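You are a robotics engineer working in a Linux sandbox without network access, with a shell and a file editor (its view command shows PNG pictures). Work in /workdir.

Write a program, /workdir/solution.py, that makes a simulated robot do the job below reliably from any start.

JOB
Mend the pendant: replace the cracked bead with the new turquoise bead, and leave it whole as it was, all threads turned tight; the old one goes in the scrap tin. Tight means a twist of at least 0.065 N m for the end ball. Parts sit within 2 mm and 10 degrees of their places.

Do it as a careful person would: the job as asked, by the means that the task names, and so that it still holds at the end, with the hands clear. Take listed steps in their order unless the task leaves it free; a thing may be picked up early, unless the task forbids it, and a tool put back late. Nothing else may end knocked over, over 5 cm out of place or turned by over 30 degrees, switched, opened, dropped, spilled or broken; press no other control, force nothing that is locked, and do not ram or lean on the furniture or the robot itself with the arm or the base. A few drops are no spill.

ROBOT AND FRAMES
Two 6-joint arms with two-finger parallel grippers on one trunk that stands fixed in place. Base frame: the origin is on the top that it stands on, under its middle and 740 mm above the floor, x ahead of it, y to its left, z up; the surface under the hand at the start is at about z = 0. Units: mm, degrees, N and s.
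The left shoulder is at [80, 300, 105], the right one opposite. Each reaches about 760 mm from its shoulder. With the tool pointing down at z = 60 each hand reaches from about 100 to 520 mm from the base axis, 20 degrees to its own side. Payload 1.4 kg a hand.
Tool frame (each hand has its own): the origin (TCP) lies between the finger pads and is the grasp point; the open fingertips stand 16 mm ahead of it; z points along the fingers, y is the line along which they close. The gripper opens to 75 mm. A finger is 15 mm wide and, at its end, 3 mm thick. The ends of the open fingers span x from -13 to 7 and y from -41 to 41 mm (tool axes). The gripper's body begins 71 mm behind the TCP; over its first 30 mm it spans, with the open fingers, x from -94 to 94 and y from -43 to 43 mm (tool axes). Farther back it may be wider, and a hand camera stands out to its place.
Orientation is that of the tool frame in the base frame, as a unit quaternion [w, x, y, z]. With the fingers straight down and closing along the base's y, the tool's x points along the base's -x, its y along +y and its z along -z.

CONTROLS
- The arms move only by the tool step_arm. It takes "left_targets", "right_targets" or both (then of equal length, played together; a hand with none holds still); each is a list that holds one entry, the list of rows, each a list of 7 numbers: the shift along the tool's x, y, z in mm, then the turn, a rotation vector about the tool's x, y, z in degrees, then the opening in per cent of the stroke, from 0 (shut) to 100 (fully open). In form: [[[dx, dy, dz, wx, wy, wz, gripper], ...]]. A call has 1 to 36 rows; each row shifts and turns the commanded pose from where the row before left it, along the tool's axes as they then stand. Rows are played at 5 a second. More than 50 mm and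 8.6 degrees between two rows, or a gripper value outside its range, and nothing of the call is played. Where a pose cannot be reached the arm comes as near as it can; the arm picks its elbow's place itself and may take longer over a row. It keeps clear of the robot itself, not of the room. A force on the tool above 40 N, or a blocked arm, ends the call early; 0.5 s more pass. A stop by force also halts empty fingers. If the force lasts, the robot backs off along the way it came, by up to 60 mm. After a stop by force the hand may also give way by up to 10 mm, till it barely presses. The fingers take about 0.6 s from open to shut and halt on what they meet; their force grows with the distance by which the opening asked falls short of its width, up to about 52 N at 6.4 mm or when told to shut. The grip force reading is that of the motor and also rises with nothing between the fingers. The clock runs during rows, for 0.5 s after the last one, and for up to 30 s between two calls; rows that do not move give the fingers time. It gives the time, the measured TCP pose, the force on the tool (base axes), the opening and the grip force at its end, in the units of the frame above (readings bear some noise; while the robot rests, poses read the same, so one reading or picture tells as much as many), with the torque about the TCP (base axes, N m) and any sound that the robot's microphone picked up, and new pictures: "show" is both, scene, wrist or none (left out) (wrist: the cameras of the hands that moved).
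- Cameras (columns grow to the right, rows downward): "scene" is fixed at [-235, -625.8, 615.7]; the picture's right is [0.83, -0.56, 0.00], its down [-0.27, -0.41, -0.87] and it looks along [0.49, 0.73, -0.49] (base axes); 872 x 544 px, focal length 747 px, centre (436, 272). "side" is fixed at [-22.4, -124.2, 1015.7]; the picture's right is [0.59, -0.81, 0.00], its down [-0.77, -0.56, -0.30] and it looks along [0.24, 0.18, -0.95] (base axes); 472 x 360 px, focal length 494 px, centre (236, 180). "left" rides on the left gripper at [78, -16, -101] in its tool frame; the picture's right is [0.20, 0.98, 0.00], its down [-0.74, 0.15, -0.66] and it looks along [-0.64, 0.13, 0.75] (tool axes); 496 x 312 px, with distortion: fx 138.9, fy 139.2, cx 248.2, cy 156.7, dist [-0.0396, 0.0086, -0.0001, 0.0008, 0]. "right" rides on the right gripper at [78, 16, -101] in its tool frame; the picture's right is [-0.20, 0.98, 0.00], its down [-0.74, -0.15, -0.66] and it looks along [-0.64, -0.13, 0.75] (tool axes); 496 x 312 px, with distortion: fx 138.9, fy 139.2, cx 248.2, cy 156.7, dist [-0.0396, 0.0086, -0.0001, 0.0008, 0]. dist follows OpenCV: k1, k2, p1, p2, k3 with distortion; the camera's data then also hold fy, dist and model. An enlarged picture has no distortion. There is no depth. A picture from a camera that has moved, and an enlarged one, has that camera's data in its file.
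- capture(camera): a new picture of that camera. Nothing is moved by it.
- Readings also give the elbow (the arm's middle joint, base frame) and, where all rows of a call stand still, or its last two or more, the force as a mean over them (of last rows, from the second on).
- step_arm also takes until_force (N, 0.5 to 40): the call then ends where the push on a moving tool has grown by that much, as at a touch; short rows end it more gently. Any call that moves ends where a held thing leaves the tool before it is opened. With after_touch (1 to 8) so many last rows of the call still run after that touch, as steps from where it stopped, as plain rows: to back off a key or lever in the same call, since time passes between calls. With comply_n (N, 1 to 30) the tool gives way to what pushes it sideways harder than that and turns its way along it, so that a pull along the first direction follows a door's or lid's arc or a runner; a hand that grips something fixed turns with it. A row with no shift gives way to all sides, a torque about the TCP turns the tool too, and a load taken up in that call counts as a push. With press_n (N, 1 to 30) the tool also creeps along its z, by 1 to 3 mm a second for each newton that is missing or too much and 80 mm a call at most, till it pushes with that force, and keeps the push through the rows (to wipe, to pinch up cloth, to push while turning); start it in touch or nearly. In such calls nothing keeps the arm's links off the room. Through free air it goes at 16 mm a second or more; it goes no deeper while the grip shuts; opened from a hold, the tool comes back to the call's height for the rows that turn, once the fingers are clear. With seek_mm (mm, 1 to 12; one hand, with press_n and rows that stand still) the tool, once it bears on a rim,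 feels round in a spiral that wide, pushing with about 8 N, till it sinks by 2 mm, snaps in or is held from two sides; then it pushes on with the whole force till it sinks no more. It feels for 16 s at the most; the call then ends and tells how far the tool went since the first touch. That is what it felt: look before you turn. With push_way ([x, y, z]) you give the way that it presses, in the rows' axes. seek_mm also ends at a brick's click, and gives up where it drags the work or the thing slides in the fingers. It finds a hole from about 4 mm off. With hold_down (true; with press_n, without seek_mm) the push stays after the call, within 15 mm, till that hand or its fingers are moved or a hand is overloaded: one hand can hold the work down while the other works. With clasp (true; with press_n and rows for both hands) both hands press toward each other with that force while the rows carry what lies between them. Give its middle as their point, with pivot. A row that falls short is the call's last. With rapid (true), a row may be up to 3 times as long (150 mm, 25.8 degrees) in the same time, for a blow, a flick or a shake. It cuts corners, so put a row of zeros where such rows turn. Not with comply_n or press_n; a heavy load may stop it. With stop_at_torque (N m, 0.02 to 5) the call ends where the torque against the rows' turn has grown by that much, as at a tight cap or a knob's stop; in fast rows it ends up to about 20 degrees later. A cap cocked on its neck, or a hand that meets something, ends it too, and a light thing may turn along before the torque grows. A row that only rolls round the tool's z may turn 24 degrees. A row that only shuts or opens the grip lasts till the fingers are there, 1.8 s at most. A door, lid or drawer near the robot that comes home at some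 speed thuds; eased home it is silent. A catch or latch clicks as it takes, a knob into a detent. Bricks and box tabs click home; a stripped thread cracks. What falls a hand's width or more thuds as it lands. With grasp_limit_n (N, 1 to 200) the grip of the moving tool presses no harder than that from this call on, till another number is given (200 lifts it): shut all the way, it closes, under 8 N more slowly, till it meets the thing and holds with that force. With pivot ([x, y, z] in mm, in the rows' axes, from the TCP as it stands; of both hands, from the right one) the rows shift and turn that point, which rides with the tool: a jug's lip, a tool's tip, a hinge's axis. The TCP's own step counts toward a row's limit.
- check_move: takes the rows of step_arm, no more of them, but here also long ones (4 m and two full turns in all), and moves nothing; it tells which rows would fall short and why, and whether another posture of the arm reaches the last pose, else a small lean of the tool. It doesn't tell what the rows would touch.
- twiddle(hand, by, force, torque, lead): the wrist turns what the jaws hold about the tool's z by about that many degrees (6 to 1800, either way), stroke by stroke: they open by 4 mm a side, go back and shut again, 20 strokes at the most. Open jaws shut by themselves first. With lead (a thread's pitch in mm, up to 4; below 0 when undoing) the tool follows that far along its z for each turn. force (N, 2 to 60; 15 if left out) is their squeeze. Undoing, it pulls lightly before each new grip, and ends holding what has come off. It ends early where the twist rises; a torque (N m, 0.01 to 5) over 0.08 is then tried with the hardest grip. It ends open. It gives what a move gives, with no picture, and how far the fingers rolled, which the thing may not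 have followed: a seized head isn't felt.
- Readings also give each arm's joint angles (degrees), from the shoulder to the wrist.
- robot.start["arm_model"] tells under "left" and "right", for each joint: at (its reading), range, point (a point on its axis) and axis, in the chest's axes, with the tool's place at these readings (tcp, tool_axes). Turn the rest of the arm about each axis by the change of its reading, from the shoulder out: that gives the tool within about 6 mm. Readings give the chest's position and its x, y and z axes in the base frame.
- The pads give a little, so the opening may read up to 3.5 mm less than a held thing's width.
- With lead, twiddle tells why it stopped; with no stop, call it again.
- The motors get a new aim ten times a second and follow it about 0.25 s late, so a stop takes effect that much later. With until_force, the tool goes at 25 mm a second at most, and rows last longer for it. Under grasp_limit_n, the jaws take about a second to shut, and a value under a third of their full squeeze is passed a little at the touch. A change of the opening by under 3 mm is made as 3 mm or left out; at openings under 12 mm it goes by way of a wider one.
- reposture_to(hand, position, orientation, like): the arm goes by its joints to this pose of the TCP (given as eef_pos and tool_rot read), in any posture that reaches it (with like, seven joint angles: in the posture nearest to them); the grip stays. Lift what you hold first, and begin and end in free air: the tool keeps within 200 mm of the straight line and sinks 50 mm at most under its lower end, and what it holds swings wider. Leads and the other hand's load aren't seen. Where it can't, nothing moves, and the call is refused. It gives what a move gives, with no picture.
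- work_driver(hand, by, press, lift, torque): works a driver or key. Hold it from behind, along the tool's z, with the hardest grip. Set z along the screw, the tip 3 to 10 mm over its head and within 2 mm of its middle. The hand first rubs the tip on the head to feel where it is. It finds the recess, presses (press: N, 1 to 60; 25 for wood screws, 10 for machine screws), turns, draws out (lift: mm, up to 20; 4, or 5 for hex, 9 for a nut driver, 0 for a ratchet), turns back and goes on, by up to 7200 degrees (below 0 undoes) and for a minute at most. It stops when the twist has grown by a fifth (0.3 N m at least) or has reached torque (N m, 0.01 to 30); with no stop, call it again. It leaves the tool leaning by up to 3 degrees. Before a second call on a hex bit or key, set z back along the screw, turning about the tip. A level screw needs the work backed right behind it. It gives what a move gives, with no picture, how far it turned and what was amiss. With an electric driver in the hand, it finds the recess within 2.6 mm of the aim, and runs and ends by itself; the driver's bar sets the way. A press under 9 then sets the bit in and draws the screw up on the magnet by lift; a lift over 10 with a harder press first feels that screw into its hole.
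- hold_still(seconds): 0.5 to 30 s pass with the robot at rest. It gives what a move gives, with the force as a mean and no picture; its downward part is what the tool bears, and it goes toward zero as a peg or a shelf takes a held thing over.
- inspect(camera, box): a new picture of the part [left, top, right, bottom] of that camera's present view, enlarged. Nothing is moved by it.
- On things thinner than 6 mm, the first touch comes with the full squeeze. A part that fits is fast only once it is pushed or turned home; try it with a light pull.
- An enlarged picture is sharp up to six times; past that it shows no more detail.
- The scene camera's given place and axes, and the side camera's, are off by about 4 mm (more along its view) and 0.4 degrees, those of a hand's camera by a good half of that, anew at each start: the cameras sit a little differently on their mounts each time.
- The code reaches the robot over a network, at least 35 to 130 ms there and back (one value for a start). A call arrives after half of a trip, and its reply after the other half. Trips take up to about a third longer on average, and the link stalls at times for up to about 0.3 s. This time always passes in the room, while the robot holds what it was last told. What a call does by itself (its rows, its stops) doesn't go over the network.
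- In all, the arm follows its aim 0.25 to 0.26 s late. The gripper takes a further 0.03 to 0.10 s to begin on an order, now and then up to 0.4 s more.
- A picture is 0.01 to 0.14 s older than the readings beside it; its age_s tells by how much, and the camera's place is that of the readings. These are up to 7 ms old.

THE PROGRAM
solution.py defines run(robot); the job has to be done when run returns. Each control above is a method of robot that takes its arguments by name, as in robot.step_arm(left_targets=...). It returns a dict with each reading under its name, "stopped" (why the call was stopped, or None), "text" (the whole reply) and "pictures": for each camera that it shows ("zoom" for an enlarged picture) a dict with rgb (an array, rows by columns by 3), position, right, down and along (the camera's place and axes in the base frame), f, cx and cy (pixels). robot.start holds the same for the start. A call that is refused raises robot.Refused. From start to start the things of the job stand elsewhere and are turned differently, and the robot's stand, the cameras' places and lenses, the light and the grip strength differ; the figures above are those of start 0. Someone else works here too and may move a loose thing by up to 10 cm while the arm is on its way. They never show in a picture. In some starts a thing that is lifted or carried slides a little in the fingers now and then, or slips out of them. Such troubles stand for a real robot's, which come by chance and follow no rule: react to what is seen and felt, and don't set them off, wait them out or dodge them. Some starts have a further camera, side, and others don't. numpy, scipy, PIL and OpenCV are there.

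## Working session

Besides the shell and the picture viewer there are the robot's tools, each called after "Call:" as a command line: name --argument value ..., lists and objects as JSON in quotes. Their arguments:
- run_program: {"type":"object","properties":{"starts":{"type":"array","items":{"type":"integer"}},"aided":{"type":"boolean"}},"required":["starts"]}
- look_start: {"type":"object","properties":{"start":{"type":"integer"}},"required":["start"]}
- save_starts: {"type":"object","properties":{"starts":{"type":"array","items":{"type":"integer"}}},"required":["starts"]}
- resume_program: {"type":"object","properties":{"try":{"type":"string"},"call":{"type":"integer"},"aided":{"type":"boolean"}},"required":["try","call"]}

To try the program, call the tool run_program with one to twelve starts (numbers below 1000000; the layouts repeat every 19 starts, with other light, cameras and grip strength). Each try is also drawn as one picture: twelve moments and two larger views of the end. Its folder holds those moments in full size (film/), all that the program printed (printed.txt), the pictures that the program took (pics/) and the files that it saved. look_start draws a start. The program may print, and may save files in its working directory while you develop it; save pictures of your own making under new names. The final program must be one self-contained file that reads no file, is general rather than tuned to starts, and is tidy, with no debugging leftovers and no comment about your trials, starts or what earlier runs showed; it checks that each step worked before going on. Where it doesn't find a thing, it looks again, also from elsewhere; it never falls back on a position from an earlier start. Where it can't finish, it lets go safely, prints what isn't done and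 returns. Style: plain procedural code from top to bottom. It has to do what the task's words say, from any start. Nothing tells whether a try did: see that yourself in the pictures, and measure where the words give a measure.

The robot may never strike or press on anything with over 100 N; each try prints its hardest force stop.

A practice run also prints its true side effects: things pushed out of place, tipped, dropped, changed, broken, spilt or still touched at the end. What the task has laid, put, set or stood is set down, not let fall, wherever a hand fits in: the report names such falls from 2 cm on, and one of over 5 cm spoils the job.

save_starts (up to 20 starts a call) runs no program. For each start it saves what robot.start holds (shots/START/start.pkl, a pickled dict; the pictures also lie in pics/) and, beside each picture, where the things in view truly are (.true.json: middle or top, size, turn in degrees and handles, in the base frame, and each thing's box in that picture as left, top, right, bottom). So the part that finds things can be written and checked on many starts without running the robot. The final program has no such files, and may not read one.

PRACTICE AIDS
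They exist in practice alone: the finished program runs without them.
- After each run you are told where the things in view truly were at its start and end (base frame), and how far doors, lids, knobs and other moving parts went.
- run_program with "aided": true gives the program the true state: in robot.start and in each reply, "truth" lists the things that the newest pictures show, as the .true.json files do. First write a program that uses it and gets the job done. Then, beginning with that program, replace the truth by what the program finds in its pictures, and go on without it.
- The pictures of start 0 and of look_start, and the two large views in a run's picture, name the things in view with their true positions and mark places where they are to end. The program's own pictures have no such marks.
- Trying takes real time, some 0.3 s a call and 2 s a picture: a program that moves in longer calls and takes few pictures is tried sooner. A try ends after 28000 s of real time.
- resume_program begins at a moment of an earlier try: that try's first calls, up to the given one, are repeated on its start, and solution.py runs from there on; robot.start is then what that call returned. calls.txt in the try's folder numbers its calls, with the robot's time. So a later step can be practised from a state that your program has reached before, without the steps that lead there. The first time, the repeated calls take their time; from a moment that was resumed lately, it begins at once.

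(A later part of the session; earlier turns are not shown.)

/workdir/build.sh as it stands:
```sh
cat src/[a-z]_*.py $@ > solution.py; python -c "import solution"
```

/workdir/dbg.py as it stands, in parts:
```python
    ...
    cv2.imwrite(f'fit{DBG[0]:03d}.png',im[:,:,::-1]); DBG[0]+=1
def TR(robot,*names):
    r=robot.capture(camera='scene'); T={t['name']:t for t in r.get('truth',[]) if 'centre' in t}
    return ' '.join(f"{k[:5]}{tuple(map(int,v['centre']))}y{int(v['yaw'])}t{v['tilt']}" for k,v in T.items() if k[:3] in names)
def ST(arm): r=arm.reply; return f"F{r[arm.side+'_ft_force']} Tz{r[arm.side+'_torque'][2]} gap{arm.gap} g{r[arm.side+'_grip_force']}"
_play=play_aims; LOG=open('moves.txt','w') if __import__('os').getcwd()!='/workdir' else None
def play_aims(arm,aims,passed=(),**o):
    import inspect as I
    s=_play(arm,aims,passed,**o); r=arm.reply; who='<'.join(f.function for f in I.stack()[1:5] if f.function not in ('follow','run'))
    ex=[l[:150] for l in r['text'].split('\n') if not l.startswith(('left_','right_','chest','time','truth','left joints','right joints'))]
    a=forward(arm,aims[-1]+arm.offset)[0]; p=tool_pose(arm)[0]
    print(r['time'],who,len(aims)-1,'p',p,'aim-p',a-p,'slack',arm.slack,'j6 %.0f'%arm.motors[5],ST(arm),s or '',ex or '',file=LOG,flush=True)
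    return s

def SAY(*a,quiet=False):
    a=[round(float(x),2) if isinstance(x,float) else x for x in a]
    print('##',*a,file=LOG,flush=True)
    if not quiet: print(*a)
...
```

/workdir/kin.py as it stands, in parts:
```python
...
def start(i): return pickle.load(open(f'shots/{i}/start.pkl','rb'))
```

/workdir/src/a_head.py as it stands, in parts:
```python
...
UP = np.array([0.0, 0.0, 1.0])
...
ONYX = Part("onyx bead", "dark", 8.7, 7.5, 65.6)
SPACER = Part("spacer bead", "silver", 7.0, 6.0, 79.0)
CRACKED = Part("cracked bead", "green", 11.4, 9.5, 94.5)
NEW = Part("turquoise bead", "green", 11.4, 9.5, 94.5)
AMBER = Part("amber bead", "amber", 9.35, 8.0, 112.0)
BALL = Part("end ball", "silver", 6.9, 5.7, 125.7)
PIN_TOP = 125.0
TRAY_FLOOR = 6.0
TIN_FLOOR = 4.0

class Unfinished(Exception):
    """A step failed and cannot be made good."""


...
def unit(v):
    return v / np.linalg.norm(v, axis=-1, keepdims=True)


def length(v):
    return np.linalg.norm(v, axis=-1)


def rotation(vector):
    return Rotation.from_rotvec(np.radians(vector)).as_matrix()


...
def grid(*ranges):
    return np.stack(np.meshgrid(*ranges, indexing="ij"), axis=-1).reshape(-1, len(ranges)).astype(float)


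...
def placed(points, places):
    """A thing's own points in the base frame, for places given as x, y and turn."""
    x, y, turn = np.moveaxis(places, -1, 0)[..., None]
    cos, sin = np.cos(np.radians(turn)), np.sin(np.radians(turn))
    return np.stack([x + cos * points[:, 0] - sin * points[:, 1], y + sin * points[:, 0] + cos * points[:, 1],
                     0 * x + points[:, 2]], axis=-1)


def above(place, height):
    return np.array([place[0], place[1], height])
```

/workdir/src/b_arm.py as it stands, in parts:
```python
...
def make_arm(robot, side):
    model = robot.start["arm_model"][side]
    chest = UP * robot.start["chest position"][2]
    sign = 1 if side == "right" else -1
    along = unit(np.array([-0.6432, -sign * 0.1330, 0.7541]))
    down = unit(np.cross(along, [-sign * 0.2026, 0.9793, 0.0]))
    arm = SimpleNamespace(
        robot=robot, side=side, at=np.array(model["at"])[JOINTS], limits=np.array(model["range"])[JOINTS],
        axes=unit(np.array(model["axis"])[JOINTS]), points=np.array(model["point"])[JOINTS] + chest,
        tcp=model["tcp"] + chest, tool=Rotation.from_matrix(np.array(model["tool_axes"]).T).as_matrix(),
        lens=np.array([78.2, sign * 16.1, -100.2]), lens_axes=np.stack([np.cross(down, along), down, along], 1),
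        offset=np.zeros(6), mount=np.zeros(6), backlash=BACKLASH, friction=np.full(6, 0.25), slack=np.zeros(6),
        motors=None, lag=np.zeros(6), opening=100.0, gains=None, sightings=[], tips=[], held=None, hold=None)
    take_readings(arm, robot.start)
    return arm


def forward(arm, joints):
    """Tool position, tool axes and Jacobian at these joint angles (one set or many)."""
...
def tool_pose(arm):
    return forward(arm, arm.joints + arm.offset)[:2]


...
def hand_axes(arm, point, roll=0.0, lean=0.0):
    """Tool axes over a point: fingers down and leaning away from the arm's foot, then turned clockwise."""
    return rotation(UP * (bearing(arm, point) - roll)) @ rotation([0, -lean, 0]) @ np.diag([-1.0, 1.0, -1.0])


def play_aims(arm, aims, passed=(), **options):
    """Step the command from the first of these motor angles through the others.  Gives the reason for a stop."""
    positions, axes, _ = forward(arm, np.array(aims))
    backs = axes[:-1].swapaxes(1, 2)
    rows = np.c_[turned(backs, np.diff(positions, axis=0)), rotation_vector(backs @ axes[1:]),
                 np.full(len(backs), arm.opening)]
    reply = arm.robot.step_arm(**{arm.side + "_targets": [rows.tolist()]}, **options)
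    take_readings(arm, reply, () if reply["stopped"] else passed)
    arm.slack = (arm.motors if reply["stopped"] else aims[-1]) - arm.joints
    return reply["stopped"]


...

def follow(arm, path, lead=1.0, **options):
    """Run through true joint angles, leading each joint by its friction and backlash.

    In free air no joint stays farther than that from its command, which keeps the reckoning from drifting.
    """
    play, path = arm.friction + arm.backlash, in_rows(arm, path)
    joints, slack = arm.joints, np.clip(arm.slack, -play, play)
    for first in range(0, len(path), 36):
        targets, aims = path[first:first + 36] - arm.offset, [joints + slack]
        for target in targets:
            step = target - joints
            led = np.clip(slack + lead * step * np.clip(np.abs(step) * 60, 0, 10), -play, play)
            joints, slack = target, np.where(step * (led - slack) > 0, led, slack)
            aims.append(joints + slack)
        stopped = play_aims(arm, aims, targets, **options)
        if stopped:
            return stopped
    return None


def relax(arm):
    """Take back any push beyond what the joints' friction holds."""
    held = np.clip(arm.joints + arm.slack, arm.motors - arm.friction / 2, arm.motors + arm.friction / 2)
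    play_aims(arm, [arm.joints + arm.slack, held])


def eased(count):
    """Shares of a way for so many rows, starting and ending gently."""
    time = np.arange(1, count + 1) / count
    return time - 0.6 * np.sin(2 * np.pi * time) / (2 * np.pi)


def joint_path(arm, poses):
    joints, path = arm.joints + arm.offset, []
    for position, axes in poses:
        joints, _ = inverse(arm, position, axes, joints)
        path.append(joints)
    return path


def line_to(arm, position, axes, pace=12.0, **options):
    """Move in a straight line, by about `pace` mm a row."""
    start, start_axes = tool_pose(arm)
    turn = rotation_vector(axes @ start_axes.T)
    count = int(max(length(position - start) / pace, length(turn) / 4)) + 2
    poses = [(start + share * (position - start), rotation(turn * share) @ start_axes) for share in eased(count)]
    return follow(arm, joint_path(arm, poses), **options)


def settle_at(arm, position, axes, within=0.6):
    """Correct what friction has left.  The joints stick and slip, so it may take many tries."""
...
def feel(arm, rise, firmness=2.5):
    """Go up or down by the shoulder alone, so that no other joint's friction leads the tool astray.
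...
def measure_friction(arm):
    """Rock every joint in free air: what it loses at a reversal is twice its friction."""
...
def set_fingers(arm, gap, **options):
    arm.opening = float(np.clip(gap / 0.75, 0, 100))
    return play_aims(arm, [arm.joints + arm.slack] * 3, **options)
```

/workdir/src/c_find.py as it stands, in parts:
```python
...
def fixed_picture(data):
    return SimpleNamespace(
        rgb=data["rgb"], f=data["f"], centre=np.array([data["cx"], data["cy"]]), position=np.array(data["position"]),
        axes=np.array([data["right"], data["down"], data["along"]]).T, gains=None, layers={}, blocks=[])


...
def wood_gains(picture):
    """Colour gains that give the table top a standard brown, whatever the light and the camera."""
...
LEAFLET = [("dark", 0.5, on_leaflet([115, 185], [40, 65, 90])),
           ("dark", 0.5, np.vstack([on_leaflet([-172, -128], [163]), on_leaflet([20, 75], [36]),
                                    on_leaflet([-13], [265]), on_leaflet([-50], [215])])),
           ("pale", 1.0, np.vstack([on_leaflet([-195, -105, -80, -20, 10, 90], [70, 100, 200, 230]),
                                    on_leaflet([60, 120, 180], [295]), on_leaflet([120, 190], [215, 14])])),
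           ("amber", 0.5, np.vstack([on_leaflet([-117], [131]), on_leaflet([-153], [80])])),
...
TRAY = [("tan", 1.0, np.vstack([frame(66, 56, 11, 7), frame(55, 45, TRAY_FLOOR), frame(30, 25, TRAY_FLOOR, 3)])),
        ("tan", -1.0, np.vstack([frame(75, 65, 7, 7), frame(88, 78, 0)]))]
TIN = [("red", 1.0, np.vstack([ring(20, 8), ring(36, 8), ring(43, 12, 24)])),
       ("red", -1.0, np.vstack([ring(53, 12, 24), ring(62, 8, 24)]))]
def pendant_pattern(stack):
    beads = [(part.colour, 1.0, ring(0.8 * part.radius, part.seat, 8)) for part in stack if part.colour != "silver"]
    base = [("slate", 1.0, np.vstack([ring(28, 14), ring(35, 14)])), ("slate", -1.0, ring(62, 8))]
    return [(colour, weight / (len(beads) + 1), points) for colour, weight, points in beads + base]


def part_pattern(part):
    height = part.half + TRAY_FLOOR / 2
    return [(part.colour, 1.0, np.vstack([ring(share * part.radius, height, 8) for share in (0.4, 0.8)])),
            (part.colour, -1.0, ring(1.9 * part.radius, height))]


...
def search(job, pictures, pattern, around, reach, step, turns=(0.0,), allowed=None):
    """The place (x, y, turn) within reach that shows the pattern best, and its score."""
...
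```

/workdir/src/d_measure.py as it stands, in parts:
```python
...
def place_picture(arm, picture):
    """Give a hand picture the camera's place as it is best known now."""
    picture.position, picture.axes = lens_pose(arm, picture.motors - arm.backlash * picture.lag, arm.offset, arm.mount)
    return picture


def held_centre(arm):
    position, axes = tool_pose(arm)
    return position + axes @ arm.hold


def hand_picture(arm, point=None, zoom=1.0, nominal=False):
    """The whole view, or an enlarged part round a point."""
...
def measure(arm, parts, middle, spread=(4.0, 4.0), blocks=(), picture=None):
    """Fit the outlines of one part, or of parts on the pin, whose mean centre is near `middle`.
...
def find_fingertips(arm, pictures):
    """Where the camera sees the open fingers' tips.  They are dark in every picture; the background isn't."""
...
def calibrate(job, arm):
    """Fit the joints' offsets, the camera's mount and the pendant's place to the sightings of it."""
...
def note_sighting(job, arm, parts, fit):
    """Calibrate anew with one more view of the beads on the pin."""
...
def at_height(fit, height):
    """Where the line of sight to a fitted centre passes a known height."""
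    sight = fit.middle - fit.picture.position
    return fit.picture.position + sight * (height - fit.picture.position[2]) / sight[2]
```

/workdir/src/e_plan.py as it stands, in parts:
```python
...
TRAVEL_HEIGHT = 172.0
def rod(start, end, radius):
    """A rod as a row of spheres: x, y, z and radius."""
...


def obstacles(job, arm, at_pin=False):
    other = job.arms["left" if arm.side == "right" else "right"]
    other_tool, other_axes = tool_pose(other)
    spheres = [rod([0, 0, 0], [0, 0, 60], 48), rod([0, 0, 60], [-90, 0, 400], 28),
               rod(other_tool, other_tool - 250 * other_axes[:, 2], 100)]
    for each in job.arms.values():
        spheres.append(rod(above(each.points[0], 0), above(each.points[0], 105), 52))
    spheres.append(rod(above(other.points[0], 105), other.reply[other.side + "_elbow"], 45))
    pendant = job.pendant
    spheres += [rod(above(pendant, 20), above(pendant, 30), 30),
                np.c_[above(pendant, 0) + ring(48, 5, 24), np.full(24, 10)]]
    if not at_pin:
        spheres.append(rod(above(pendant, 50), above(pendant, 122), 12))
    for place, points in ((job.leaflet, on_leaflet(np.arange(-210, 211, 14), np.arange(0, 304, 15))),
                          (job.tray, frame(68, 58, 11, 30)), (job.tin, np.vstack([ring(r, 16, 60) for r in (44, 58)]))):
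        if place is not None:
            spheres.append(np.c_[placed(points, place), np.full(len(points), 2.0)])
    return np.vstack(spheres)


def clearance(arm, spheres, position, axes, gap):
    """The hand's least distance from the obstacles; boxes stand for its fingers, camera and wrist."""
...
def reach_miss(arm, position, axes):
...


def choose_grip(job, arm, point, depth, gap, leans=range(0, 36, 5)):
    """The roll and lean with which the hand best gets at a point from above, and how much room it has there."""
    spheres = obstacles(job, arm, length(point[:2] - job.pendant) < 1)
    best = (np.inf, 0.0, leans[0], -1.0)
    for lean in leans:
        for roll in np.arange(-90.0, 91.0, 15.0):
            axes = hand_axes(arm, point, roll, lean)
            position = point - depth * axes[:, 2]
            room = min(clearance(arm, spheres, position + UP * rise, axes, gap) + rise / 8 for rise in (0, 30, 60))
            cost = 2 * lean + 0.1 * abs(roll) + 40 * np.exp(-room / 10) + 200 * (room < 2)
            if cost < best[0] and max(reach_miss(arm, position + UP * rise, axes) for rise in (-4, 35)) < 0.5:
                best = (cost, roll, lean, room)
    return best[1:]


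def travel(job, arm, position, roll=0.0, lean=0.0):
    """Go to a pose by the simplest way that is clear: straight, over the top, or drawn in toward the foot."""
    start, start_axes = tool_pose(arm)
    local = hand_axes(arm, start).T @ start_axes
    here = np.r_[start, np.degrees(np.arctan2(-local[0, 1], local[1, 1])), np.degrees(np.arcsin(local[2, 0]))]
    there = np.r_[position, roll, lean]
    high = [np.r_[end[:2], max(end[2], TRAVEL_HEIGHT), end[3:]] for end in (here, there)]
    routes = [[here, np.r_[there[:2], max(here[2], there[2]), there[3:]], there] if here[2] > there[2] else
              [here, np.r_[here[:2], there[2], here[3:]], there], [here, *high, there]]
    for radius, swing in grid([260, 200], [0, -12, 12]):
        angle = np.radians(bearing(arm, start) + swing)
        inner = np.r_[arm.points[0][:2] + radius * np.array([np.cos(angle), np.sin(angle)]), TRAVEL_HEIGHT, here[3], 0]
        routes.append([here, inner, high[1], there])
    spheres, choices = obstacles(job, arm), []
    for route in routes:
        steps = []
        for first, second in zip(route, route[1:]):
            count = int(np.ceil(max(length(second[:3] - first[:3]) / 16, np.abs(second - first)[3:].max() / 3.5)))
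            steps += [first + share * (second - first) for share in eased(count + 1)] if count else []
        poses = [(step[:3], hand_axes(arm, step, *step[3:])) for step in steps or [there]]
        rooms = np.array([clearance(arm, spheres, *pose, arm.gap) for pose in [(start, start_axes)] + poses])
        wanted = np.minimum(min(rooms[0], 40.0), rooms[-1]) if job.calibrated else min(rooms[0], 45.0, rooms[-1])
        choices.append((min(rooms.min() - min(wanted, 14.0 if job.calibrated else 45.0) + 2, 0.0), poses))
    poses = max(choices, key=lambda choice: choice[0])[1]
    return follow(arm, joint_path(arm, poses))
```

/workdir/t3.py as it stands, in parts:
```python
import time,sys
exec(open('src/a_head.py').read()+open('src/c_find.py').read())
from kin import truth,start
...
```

```bash
cd /workdir
python - <<'EOF'
s=open('src/a_head.py').read()
s=s.replace('''class Unfinished(Exception):
    """A step failed and cannot be made good."""
''','''class Setback(Exception):
    """A step didn't go as planned; the robot looks again and repeats it."""
''')
open('src/a_head.py','w').write(s)

s=open('src/b_arm.py').read()
s=s.replace('''through the others.  Gives the reason for a stop."""''','''through the others."""''')
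s=s.replace('''    return reply["stopped"]
''','''    if reply["stopped"]:
        raise Setback(reply["stopped"])
    if arm.held and arm.gap < 2 * arm.held.radius - 5:
        raise Setback("the %s has left the fingers" % arm.held.name)
''')
s=s.replace('''        stopped = play_aims(arm, aims, targets, **options)
        if stopped:
            return stopped
    return None
''','''        play_aims(arm, aims, targets)
''')
s=s.replace("def follow(arm, path, lead=1.0, **options):","def follow(arm, path, lead=1.0):")
s=s.replace("def line_to(arm, position, axes, pace=12.0, **options):","def line_to(arm, position, axes, pace):")
s=s.replace("    return follow(arm, joint_path(arm, poses), **options)","    follow(arm, joint_path(arm, poses))")
s=s.replace("    return play_aims(arm, [arm.joints + arm.slack] * 3, **options)","    play_aims(arm, [arm.joints + arm.slack] * 3, **options)")
s=s.replace("held=None, hold=None)","held=None, hold=None, lean=0.0)")
open('src/b_arm.py','w').write(s)

s=open('src/e_plan.py').read()
s=s.replace("def obstacles(job, arm, at_pin=False):","def obstacles(job, arm, goal=(0.0, 0.0)):\n    \"\"\"What the hand must keep clear of, apart from the parts at its goal.\"\"\"")
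s=s.replace('''    if not at_pin:
        spheres.append(rod(above(pendant, 50), above(pendant, 122), 12))
''','''    if length(pendant - goal[:2]) > 1:
        spheres.append(rod(above(pendant, 50), above(pendant, 122), 12))
    spheres += [np.r_[centre, part.radius] for part, centre in job.lying.items() if length(centre[:2] - goal[:2]) > 1]
''')
s=s.replace("obstacles(job, arm, length(point[:2] - job.pendant) < 1)","obstacles(job, arm, point)")
s=s.replace("    return follow(arm, joint_path(arm, poses))","    follow(arm, joint_path(arm, poses))")
open('src/e_plan.py','w').write(s)
EOF
cat > src/f_look.py <<'EOF'
# ---------------------------------------------------------------- looking at the work

TABLE_MIDDLE = np.array([300.0, 0.0])


def pin(job, height):
    return above(job.pendant, height)


def centre_of(job, part):
    return pin(job, part.seat) if part in job.stack else job.lying[part]


def measure_stack(job, arm, parts, spread):
    blocks = [(held_centre(arm), arm.held.radius + 1.0)] if arm.held else []
    blocks += [(pin(job, part.seat + 1.0), part.radius + 1.0) for part in job.stack if part.seat > parts[-1].seat]
    return measure(arm, parts, pin(job, np.mean([part.seat for part in parts])), spread, blocks)


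def beads(job):
    return [part for part in job.stack if part is not BALL]


def sight_pendant(job, arm, spread=(3.0, 4.0)):
    """Measure the beads on the pin where they are expected, and correct the pendant's place."""
    fit = measure_stack(job, arm, beads(job), spread)
    if not fit:
        job.unsure.add("pendant")
        raise Setback("the pendant isn't where it was")
    job.pendant = at_height(fit, np.mean([part.seat for part in beads(job)]))[:2]


def sight_part(job, arm, part, spread):
    if part in job.stack:
        return sight_pendant(job, arm, spread)
    fit = measure(arm, [part], job.lying[part], spread)
    if not fit:
        job.unsure.add(part)
        raise Setback("the %s isn't where it was" % part.name)
    job.lying[part] = at_height(fit, job.lying[part][2])
    return fit


def before_leaflet(job, places, margin):
    """Which places are at least so far from the ground that the leaflet stands on."""
    across, behind, _ = ((np.c_[places[:, :2], 0 * places[:, 0]] - above(job.leaflet, 0))
                         @ rotation(UP * job.leaflet[2])).T
    return (behind < -margin) | (np.abs(across) > 210 + margin)


def floor_at(job, place):
    inside = np.abs((above(place, 0) - above(job.tray, 0)) @ rotation(UP * job.tray[2]))[:2] < [70, 60]
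    return TRAY_FLOOR if inside.all() else TIN_FLOOR if length(place[:2] - job.tin[:2]) < 45 else 0.0


def view_over(job, arm, place, roll=0.0):
    """A wide view of a place, from as nearly over it as there is room."""
    outward, spheres = unit(above(place[:2] - arm.points[0][:2], 0)), obstacles(job, arm)
    for back in sorted(range(-160, 400, 20), key=lambda back: abs(back - 25)):
        position = above(place, TRAVEL_HEIGHT) - back * outward
        axes = hand_axes(arm, position, roll)
        if clearance(arm, spheres, position, axes, arm.gap) > 20 and reach_miss(arm, position, axes) < 15:
            travel(job, arm, position, roll)
            break
    view = hand_picture(arm)
    if arm.gains is None:
        arm.gains = wood_gains(view)
    return view


def lookouts(last):
    """Where to look for a thing, and with what roll: at its last place, then all over the table."""
    spots = sorted(grid([120, 280, 440], [-240, 0, 240]), key=lambda spot: length(spot - last[:2]))
    return [(last, roll) for roll in (0, 90, -90)] + [(spot, 0) for spot in spots]


def first_look(job, robot):
    """Find the pendant and the leaflet roughly, and pick the nearer arm."""
    job.views = [fixed_picture(robot.start["pictures"][name]) for name in ("scene", "side")
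                 if name in robot.start["pictures"]]
    job.pendant = search(job, job.views[:1], pendant_pattern(job.stack), TABLE_MIDDLE, 450, 5)[0][:2]

    def faces_pendant(places):
        front = placed(np.array([[0.0, -1.0, 0.0]]), places * [0, 0, 1])[:, 0, :2]
        return (front * unit(job.pendant - places[:, :2])).sum(axis=1) > 0.3

    job.leaflet = search(job, job.views, LEAFLET, TABLE_MIDDLE, 450, 16, np.arange(0, 360, 6.0), faces_pendant)[0]
    return job.arms["left" if job.pendant[1] > 0 else "right"]


def find_pendant(job, arm):
    last = job.pendant
    for place, roll in lookouts(last):
        view = view_over(job, arm, place, roll)
        found, score = search(job, [view], pendant_pattern(job.stack), place, 160, 4,
                              allowed=lambda places: before_leaflet(job, places, 20))
        job.pendant, parts = found[:2], beads(job)[-2:]
        fit = score > 0.2 and measure_stack(job, arm, parts, (9.0, 16.0))
        SAY('pendant', found, score, bool(fit))
        if fit:
            return view, parts, fit
        job.pendant = last
    raise Setback("the pendant is nowhere to be seen")


def get_bearings(job, arm):
    """Find the pendant and look at it from several sides, to calibrate the arm and its camera there."""
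    view, parts, fit = find_pendant(job, arm)
    job.first_sight, arm.sightings, views, fingers = job.pendant, [], [view], []
    note_sighting(job, arm, parts, fit)
    if not job.calibrated:
        measure_friction(arm)
    outward = unit(above(job.pendant - arm.points[0][:2], 0))
    for back, height, roll in ((15, 168, 0), (5, 162, -95), (0, 160, -20), (0, 160, 95), (0, 158, 20)):
        travel(job, arm, pin(job, height) - back * outward, roll)
        parts = beads(job) if job.ball_loose else job.stack
        fit = measure_stack(job, arm, parts, (7.0, 8.0))
        if fit:
            note_sighting(job, arm, parts, fit)
        if not job.calibrated:
            position, axes = tool_pose(arm)
            fingers.append(hand_picture(arm, position + axes @ [5.5, 0, 16], 4.5, nominal=True))
            views.append(hand_picture(arm))
    if len(arm.sightings) < 5 or not fit:
        raise Setback("the pendant isn't where it was")
    if not job.calibrated:
        find_fingertips(arm, fingers)
        calibrate(job, arm)
        survey(job, job.views + [place_picture(arm, view) for view in views])
    job.calibrated = True
    job.unsure.discard("pendant")


def find_tray(job, views, around, reach):
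    return search(job, views, TRAY, around, reach, 10, np.arange(0, 180, 10.0),
                  lambda places: before_leaflet(job, places, 50))


def survey(job, views):
    """Place the other things from all the views so far."""
    job.leaflet, s0 = search(job, views, LEAFLET, job.leaflet, 30, 5, job.leaflet[2] + np.arange(-8, 9, 2.0))
    job.tray, s1 = find_tray(job, views, TABLE_MIDDLE, 450)
    job.tin, s2 = search(job, views, TIN, TABLE_MIDDLE, 450, 8, allowed=lambda places: before_leaflet(job, places, 35))
    place, s3 = search(job, views, part_pattern(NEW), TABLE_MIDDLE, 450, 4,
                       allowed=lambda places: before_leaflet(job, places, 8))
    job.lying[NEW] = above(place, floor_at(job, place) + NEW.half)
    job.unsure.add(NEW)
    SAY('survey', job.leaflet, s0, job.tray, s1, job.tin, s2, place, s3, quiet=True)


def find_tin(job, arm):
    for place, roll in lookouts(job.tin):
        found, score = search(job, [view_over(job, arm, place, roll)], TIN, place, 160, 5,
                              allowed=lambda places: before_leaflet(job, places, 35))
        SAY('tin', found, score, quiet=score > 0.55)
        if score > 0.4:
            job.tin = found
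            return
    raise Setback("the scrap tin is nowhere to be seen")


def find_part(job, arm, part):
    """Look for a loose part by its colour, and try each likely spot for its outline."""
    last = job.lying.pop(part)
    for place, roll in lookouts(last):
        view = view_over(job, arm, place, roll)
        tray, score = find_tray(job, [view], job.tray, 130)
        SAY('tray', tray, score, quiet=True)
        if score > 0.3:
            job.tray = tray
        tried = [centre[:2] for centre in job.lying.values()] + [job.pendant]

        def allowed(places):
            return before_leaflet(job, places, 4) & (length(places[:, None, :2] - tried).min(axis=1) > 13)

        for _ in range(3):
            found, score = search(job, [view], part_pattern(part), place, 220, 3, allowed=allowed)
            centre = above(found, floor_at(job, found) + part.half)
            fit = score > 0.25 and measure(arm, [part], centre, (9.0, 12.0))
            SAY('part', part.name, found, score, fit and fit.middle, quiet=bool(fit) and score > 0.6)
            if fit and abs(fit.middle[2] - centre[2]) < 20:
                job.lying[part] = at_height(fit, centre[2])
                job.unsure.discard(part)
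                return
            tried.append(found[:2])
    job.lying[part] = last
    raise Setback("the %s is nowhere to be seen" % part.name)


EOF
cat > src/g_act.py <<'EOF'
# ---------------------------------------------------------------- taking and placing parts

BEAD_SQUEEZE = 25.0
BALL_SQUEEZE = 32.0
FINGERTIP = np.array([[7.0, 0.0, 16.0], [-7.0, 0.0, 16.0]])


def grip_depth(part):
    """How far ahead of the tool's origin a part's centre is held."""
    return 11.2 if part is BALL else 10.0


def open_gap(part):
    return 2 * part.radius + 14


def open_round(arm, part):
    arm.held = None
    set_fingers(arm, open_gap(part))


def close_on(arm, part, squeeze):
    set_fingers(arm, 0, grasp_limit_n=squeeze)
    if not -4.5 < arm.gap - 2 * part.radius < 1.5:
        open_round(arm, part)
        raise Setback("the fingers missed the " + part.name)


def lift(arm, rise, pace):
    position, axes = tool_pose(arm)
    line_to(arm, position + UP * rise, axes, pace)


def note_hold(arm, part, centre, lean):
    """Measure where a part sits in the fingers, while its height is still known."""
    fit = measure(arm, [part], centre, (2.5, 0.0))
    position, axes = tool_pose(arm)
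    arm.held, arm.hold, arm.lean = part, ((at_height(fit, centre[2]) if fit else centre) - position) @ axes, lean
    SAY('hold', part.name, arm.hold, 'expected', (centre - position) @ axes, 'size', fit and (fit.middle - position) @ axes, arm.gap)


def check_hold(arm):
    fit = measure(arm, [arm.held], held_centre(arm), (4.0, 0.0))
    position, axes = tool_pose(arm)
    now = fit and (at_height(fit, held_centre(arm)[2]) - position) @ axes
    SAY('check', arm.held.name, fit and now - arm.hold, 'size', fit and (fit.middle - position) @ axes, quiet=bool(fit) and length(now - arm.hold) < 0.6)


def take(job, arm, part):
    """Grip a part from above and lift it clear."""
    open_round(arm, part)
    centre = centre_of(job, part)
    roll, lean, room = choose_grip(job, arm, centre, grip_depth(part), arm.gap)
    axes = hand_axes(arm, centre, roll, lean)
    behind = -grip_depth(part) * axes[:, 2]
    top = max(centre[2] + 25, PIN_TOP + 12) if part in job.stack else centre[2] + 32
    travel(job, arm, above(centre, top) + behind, roll, lean)
    for rise, spread in ((14.0, (9.0, 8.0)), (6.0, (3.0, 4.0))):
        sight_part(job, arm, part, spread)
        line_to(arm, centre_of(job, part) + UP * rise + behind, axes, 4.0)
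    if part not in job.stack:
        feel(arm, -25, 5.0)
        relax(arm)
        position, tool_axes = tool_pose(arm)
        SAY('floor', (position + FINGERTIP @ tool_axes.T)[:, 2].min(), job.lying[part][2] - part.half)
        job.lying[part][2] = (position + FINGERTIP @ tool_axes.T)[:, 2].min() + part.half
        lift(arm, 6, 3.0)
        sight_part(job, arm, part, (4.0, 4.0))
    line_to(arm, centre_of(job, part) + behind, axes, 3.0)
    sight_part(job, arm, part, (2.0, 4.0))
    e = settle_at(arm, centre_of(job, part) + behind, axes, 0.7)
    SAY('take', part.name, roll, lean, round(room), 'e %.1f' % e, centre_of(job, part), quiet=True)
    close_on(arm, part, BEAD_SQUEEZE)
    note_hold(arm, part, centre_of(job, part), lean)
    if part in job.stack:
        job.stack.remove(part)
        lift(arm, PIN_TOP + 12 + part.half - part.seat, 2.5)
    else:
        del job.lying[part]
        lift(arm, 30, 6.0)


def free_spot(job, arm):
    """A bare place on the table near the pendant, where the hand has room."""
    spheres = obstacles(job, arm)
    places = grid(np.arange(110, 520, 15), np.arange(-300, 301, 15), [0])
    room = length(places[:, None, :2] - spheres[spheres[:, 2] < 60, :2]).min(axis=1)
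    reach = length(places[:, :2] - arm.points[0][:2])
    costs = length(places[:, :2] - job.pendant) - 3 * np.minimum(room, 55) + 0.5 * np.abs(reach - 300)
    allowed = (room > 30) & before_leaflet(job, places, 70) & (length(places[:, :2] - job.tray[:2]) > 80)
    for place in places[allowed][np.argsort(costs[allowed])]:
        if choose_grip(job, arm, above(place, 7), 11.0, 36.0, [arm.lean])[2] > 12:
            return place
    raise Setback("there is no free place on the table")


def hover_over(job, arm, place, floor):
    """Carry the held part to a little above a place; gives the tool's axes."""
    centre = above(place, floor + arm.held.half)
    roll, lean, room = choose_grip(job, arm, centre, arm.hold[2], open_gap(arm.held), [arm.lean])
    axes = hand_axes(arm, centre, roll, lean)
    travel(job, arm, centre + UP * 35 - axes @ arm.hold, roll, lean)
    return axes


def put_down(job, arm, place, floor, axes):
    part, centre = arm.held, above(place, floor + arm.held.half)
    check_hold(arm)
    line_to(arm, centre + UP * 8 - axes @ arm.hold, axes, 5.0)
    feel(arm, -25, 5.0)
    relax(arm)
    SAY('down', part.name, held_centre(arm) - centre)
    job.lying[part] = held_centre(arm)
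    open_round(arm, part)
    lift(arm, 30, 6.0)


def set_on_pin(job, arm, roll, depth):
    """Lower the held part until the pin is so deep in its hole."""
    part, axes = arm.held, hand_axes(arm, pin(job, 0), roll, arm.lean)
    touch = PIN_TOP + part.half
    travel(job, arm, pin(job, touch + 18) - axes @ arm.hold, roll, arm.lean)
    sight_pendant(job, arm, (6.0, 8.0))
    check_hold(arm)
    for aside in ([0, 0, 0], [1, 0, 0], [-1, 0, 0], [0, 1, 0], [0, -1, 0], [2, 0, 0], [-2, 0, 0]):
        line_to(arm, pin(job, touch + 3) + axes @ (aside - arm.hold), axes, 4.0)
        sight_pendant(job, arm)
        e = settle_at(arm, pin(job, touch + 3) + axes @ (aside - arm.hold), axes, 0.35)
        feel(arm, touch - 6 - held_centre(arm)[2])
        SAY('pin', part.name, aside, 'e %.1f' % e, (held_centre(arm) - pin(job, touch)) @ axes)
        if held_centre(arm)[2] < touch - depth:
            return axes
        relax(arm)
        lift(arm, 5, 3.0)
    raise Setback("the %s doesn't go onto the pin" % part.name)


# ---------------------------------------------------------------- the thread

SWING = 100.0
TIGHT = 0.085


def stroke(arm, centre, rolls, lean, rise=0.0):
    """Turn the hand about the pin, from one roll to another."""
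    poses = []
    for share in eased(int(abs(rolls[1] - rolls[0]) / 4.5) + 2):
        axes = hand_axes(arm, centre, rolls[0] + share * (rolls[1] - rolls[0]), lean)
        poses.append((centre + UP * rise * share - grip_depth(BALL) * axes[:, 2], axes))
    follow(arm, joint_path(arm, poses))


def stroke_lean(job, arm):
    """The least lean with which the wrist can swing both ways over the pin."""
    def cost(lean):
        return lean + 3 * max(reach_miss(arm, pin(job, 139), hand_axes(arm, pin(job, 0), roll, lean))
                              for roll in np.linspace(-SWING, SWING, 9))
    return min(np.arange(0.0, 11.0, 2.0), key=cost)


def reach_round_ball(job, arm, roll, lean):
    open_round(arm, BALL)
    axes = hand_axes(arm, pin(job, 0), roll, lean)
    travel(job, arm, pin(job, BALL.seat + 16) - grip_depth(BALL) * axes[:, 2], roll, lean)
    sight_pendant(job, arm, (6.0, 8.0))


def grip_ball(job, arm, height, roll, lean, squeeze):
    """Take hold of the ball on its thread; the open fingers are round it already."""
    axes = hand_axes(arm, pin(job, 0), roll, lean)
    sight_pendant(job, arm)
    target = pin(job, height) - grip_depth(BALL) * axes[:, 2]
    line_to(arm, target, axes, 3.0)
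    e = settle_at(arm, target, axes, 0.7)
    close_on(arm, BALL, squeeze)
    SAY('grip', 'e %.1f' % e, tool_pose(arm)[0] - target, arm.gap, 'h', height, quiet=True)


def unscrew_ball(job, arm):
    lean = stroke_lean(job, arm)
    reach_round_ball(job, arm, SWING, lean)
    job.ball_loose = True
    for count in range(16):
        height = BALL.seat + min(0.25 * count, 2.0)
        grip_ball(job, arm, height, SWING, lean, BALL_SQUEEZE)
        depth = tool_pose(arm)[0][2] - height
        stroke(arm, pin(job, height), (SWING, -SWING), lean, 0.6)
        position, axes = tool_pose(arm)
        free = feel(arm, 5)
        SAY('stroke', count, position - pin(job, height + 11.2), free, tool_pose(arm)[0] - position, quiet=not free)
        if free:
            job.stack.remove(BALL)
            position, axes = tool_pose(arm)
            arm.held, arm.hold = BALL, np.array([0.0, 0.0, depth])
            lift(arm, 12, 4.0)
            note_hold(arm, BALL, held_centre(arm), lean)
            return
        relax(arm)
        stroke(arm, pin(job, height + 0.3), (-SWING, 12 - SWING), lean)
        open_round(arm, BALL)
        stroke(arm, pin(job, height + 2.5), (12 - SWING, SWING), lean)
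    raise Setback("the end ball doesn't come off")


def start_thread(job, arm):
    """Set the ball on the pin and turn it until it withstands a pull."""
    lean = arm.lean
    set_on_pin(job, arm, -SWING, 1.2)
    relax(arm)
    centre = pin(job, tool_pose(arm)[0][2] - grip_depth(BALL))
    stroke(arm, centre, (-SWING, SWING), lean, -1.5)
    relax(arm)
    SAY('started', held_centre(arm) - pin(job, BALL.seat), quiet=True)
    if feel(arm, 5):
        lift(arm, 10, 4.0)
        raise Setback("the end ball's thread hasn't caught")
    relax(arm)
    job.stack.append(BALL)
    open_round(arm, BALL)
    lift(arm, 12, 4.0)


def tighten_ball(job, arm):
    """Turn on until the fingers, whose squeeze limits the twist, slip round the ball at more than is asked."""
    lean, tight = stroke_lean(job, arm), 0
    reach_round_ball(job, arm, -SWING, lean)
    for count in range(16):
        height = BALL.seat + max(1.8 - 0.27 * count, 0.0)
        grip_ball(job, arm, height, -SWING, lean, BALL_SQUEEZE + 3 * max(count - 9, 0))
        rolls, twists = np.r_[-SWING, np.linspace(-80, 0, 11) + (0 if tight else SWING)], []
        for ends in zip(rolls, rolls[1:]):
            stroke(arm, pin(job, height - 0.3), ends, lean)
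            twists.append(-arm.reply[arm.side + "_torque"][2] * -1)
        tight += np.mean(twists) > TIGHT
        SAY('screw', count, np.mean(twists), tool_pose(arm)[0] - pin(job, height + 11.2), arm.gap, arm.reply[arm.side + "_grip_force"], TR(arm.robot, 'end', 'pen'), quiet=count < 6)
        relax(arm)
        open_round(arm, BALL)
        if tight == 2:
            lift(arm, 20, 4.0)
            return
        stroke(arm, pin(job, height + 2.5), (rolls[-1], -SWING), lean)
    raise Setback("the end ball doesn't get tight")


EOF
cat > src/h_job.py <<'EOF'
# ---------------------------------------------------------------- the job

def get(job, arm, part):
    """Have a part in the fingers, wherever it is now."""
    if arm.held is part:
        return
    if part in job.unsure:
        find_part(job, arm, part)
    if part is BALL and part in job.stack:
        unscrew_ball(job, arm)
    else:
        take(job, arm, part)


def set_aside(job, arm, part):
    get(job, arm, part)
    place = free_spot(job, arm)
    put_down(job, arm, place, 0.0, hover_over(job, arm, place, 0.0))


def scrap(job, arm, part):
    get(job, arm, part)
    find_tin(job, arm)
    axes = hover_over(job, arm, job.tin, TIN_FLOOR)
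    place, score = search(job, [hand_picture(arm)], TIN, job.tin, 40, 3)
    SAY('tin again', place - job.tin, score)
    if score < 0.3 or length(place - job.tin) > 15:
        raise Setback("the scrap tin isn't where it was")
    job.tin = place
    put_down(job, arm, job.tin, TIN_FLOOR, axes)


def thread_on(job, arm, part):
    if part in job.stack:
        return
    get(job, arm, part)
    roll = choose_grip(job, arm, pin(job, part.seat), arm.hold[2], open_gap(part), [arm.lean])[0]
    axes = set_on_pin(job, arm, roll, 4.0)
    line_to(arm, above(held_centre(arm), part.seat + 3) - axes @ arm.hold, axes, 2.5)
    feel(arm, -10)
    relax(arm)
    SAY('seat', part.name, held_centre(arm) - pin(job, part.seat))
    job.stack.append(part)
    open_round(arm, part)
    lift(arm, PIN_TOP + 12 - part.seat, 5.0)


def screw_on(job, arm, part):
    if part not in job.stack:
        get(job, arm, part)
        start_thread(job, arm)
    tighten_ball(job, arm)


def recover(job, arm):
    """After a setback: note what was dropped, and get the hand clear."""
    if arm.held and arm.gap < 2 * arm.held.radius - 3 or arm.held and "left the" in job.why:
        job.lying[arm.held] = above(held_centre(arm), arm.held.half)
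        job.unsure.add(arm.held)
        open_round(arm, arm.held)
    relax(arm)
    lift(arm, max(TRAVEL_HEIGHT - 20 - tool_pose(arm)[0][2], 1.0), 6.0)


def run(robot):
    job = SimpleNamespace(
        arms={side: make_arm(robot, side) for side in ("left", "right")}, stack=[ONYX, SPACER, CRACKED, AMBER, BALL],
        lying={}, unsure={"pendant"}, leaflet=None, tray=None, tin=None, calibrated=False, ball_loose=False)
    arm = first_look(job, robot)
    steps = [(set_aside, BALL), (set_aside, AMBER), (scrap, CRACKED), (thread_on, NEW), (thread_on, AMBER),
             (screw_on, BALL)]
    for step, part in steps:
        for attempt in range(4):
            try:
                if attempt:
                    recover(job, arm)
                if "pendant" in job.unsure:
                    get_bearings(job, arm)
                step(job, arm, part)
                break
            except Setback as setback:
                job.why = str(setback)
                SAY("Setback:", setback, arm.reply['time'], arm.gap, tool_pose(arm)[0], TR(robot, part.name[:3]))
        else:
            print("Not done:", step.__name__, part.name)
            return
    lift(arm, 30, 6.0)
EOF
python - <<'EOF'
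s=open('/workdir/dbg.py').read()
a=s.index("def play_aims"); b=s.index("def SAY")
s=s[:a]+'''def play_aims(arm,aims,passed=(),**o):
    import inspect as I
    try: _play(arm,aims,passed,**o)
    finally:
        r=arm.reply; who='<'.join(f.function for f in I.stack()[1:5] if f.function not in ('follow','run'))
        ex=[l[:150] for l in r['text'].split('\\n') if not l.startswith(('left_','right_','chest','time','truth','left joints','right joints'))]
        a=forward(arm,aims[-1]+arm.offset)[0]; p=tool_pose(arm)[0]
        print(r['time'],who,len(aims)-1,'p',p,'aim-p',a-p,'slack',arm.slack,'j6 %.0f'%arm.motors[5],ST(arm),ex or '',file=LOG,flush=True)
'''+s[b:]
s=s.replace("def TR(robot,*names):\n","def TR(robot,*names):\n    if 'truth' not in robot.start: return ''\n")
open('/workdir/dbg.py','w').write(s)
EOF
sh build.sh dbg.py
```

```text
(no output)
```

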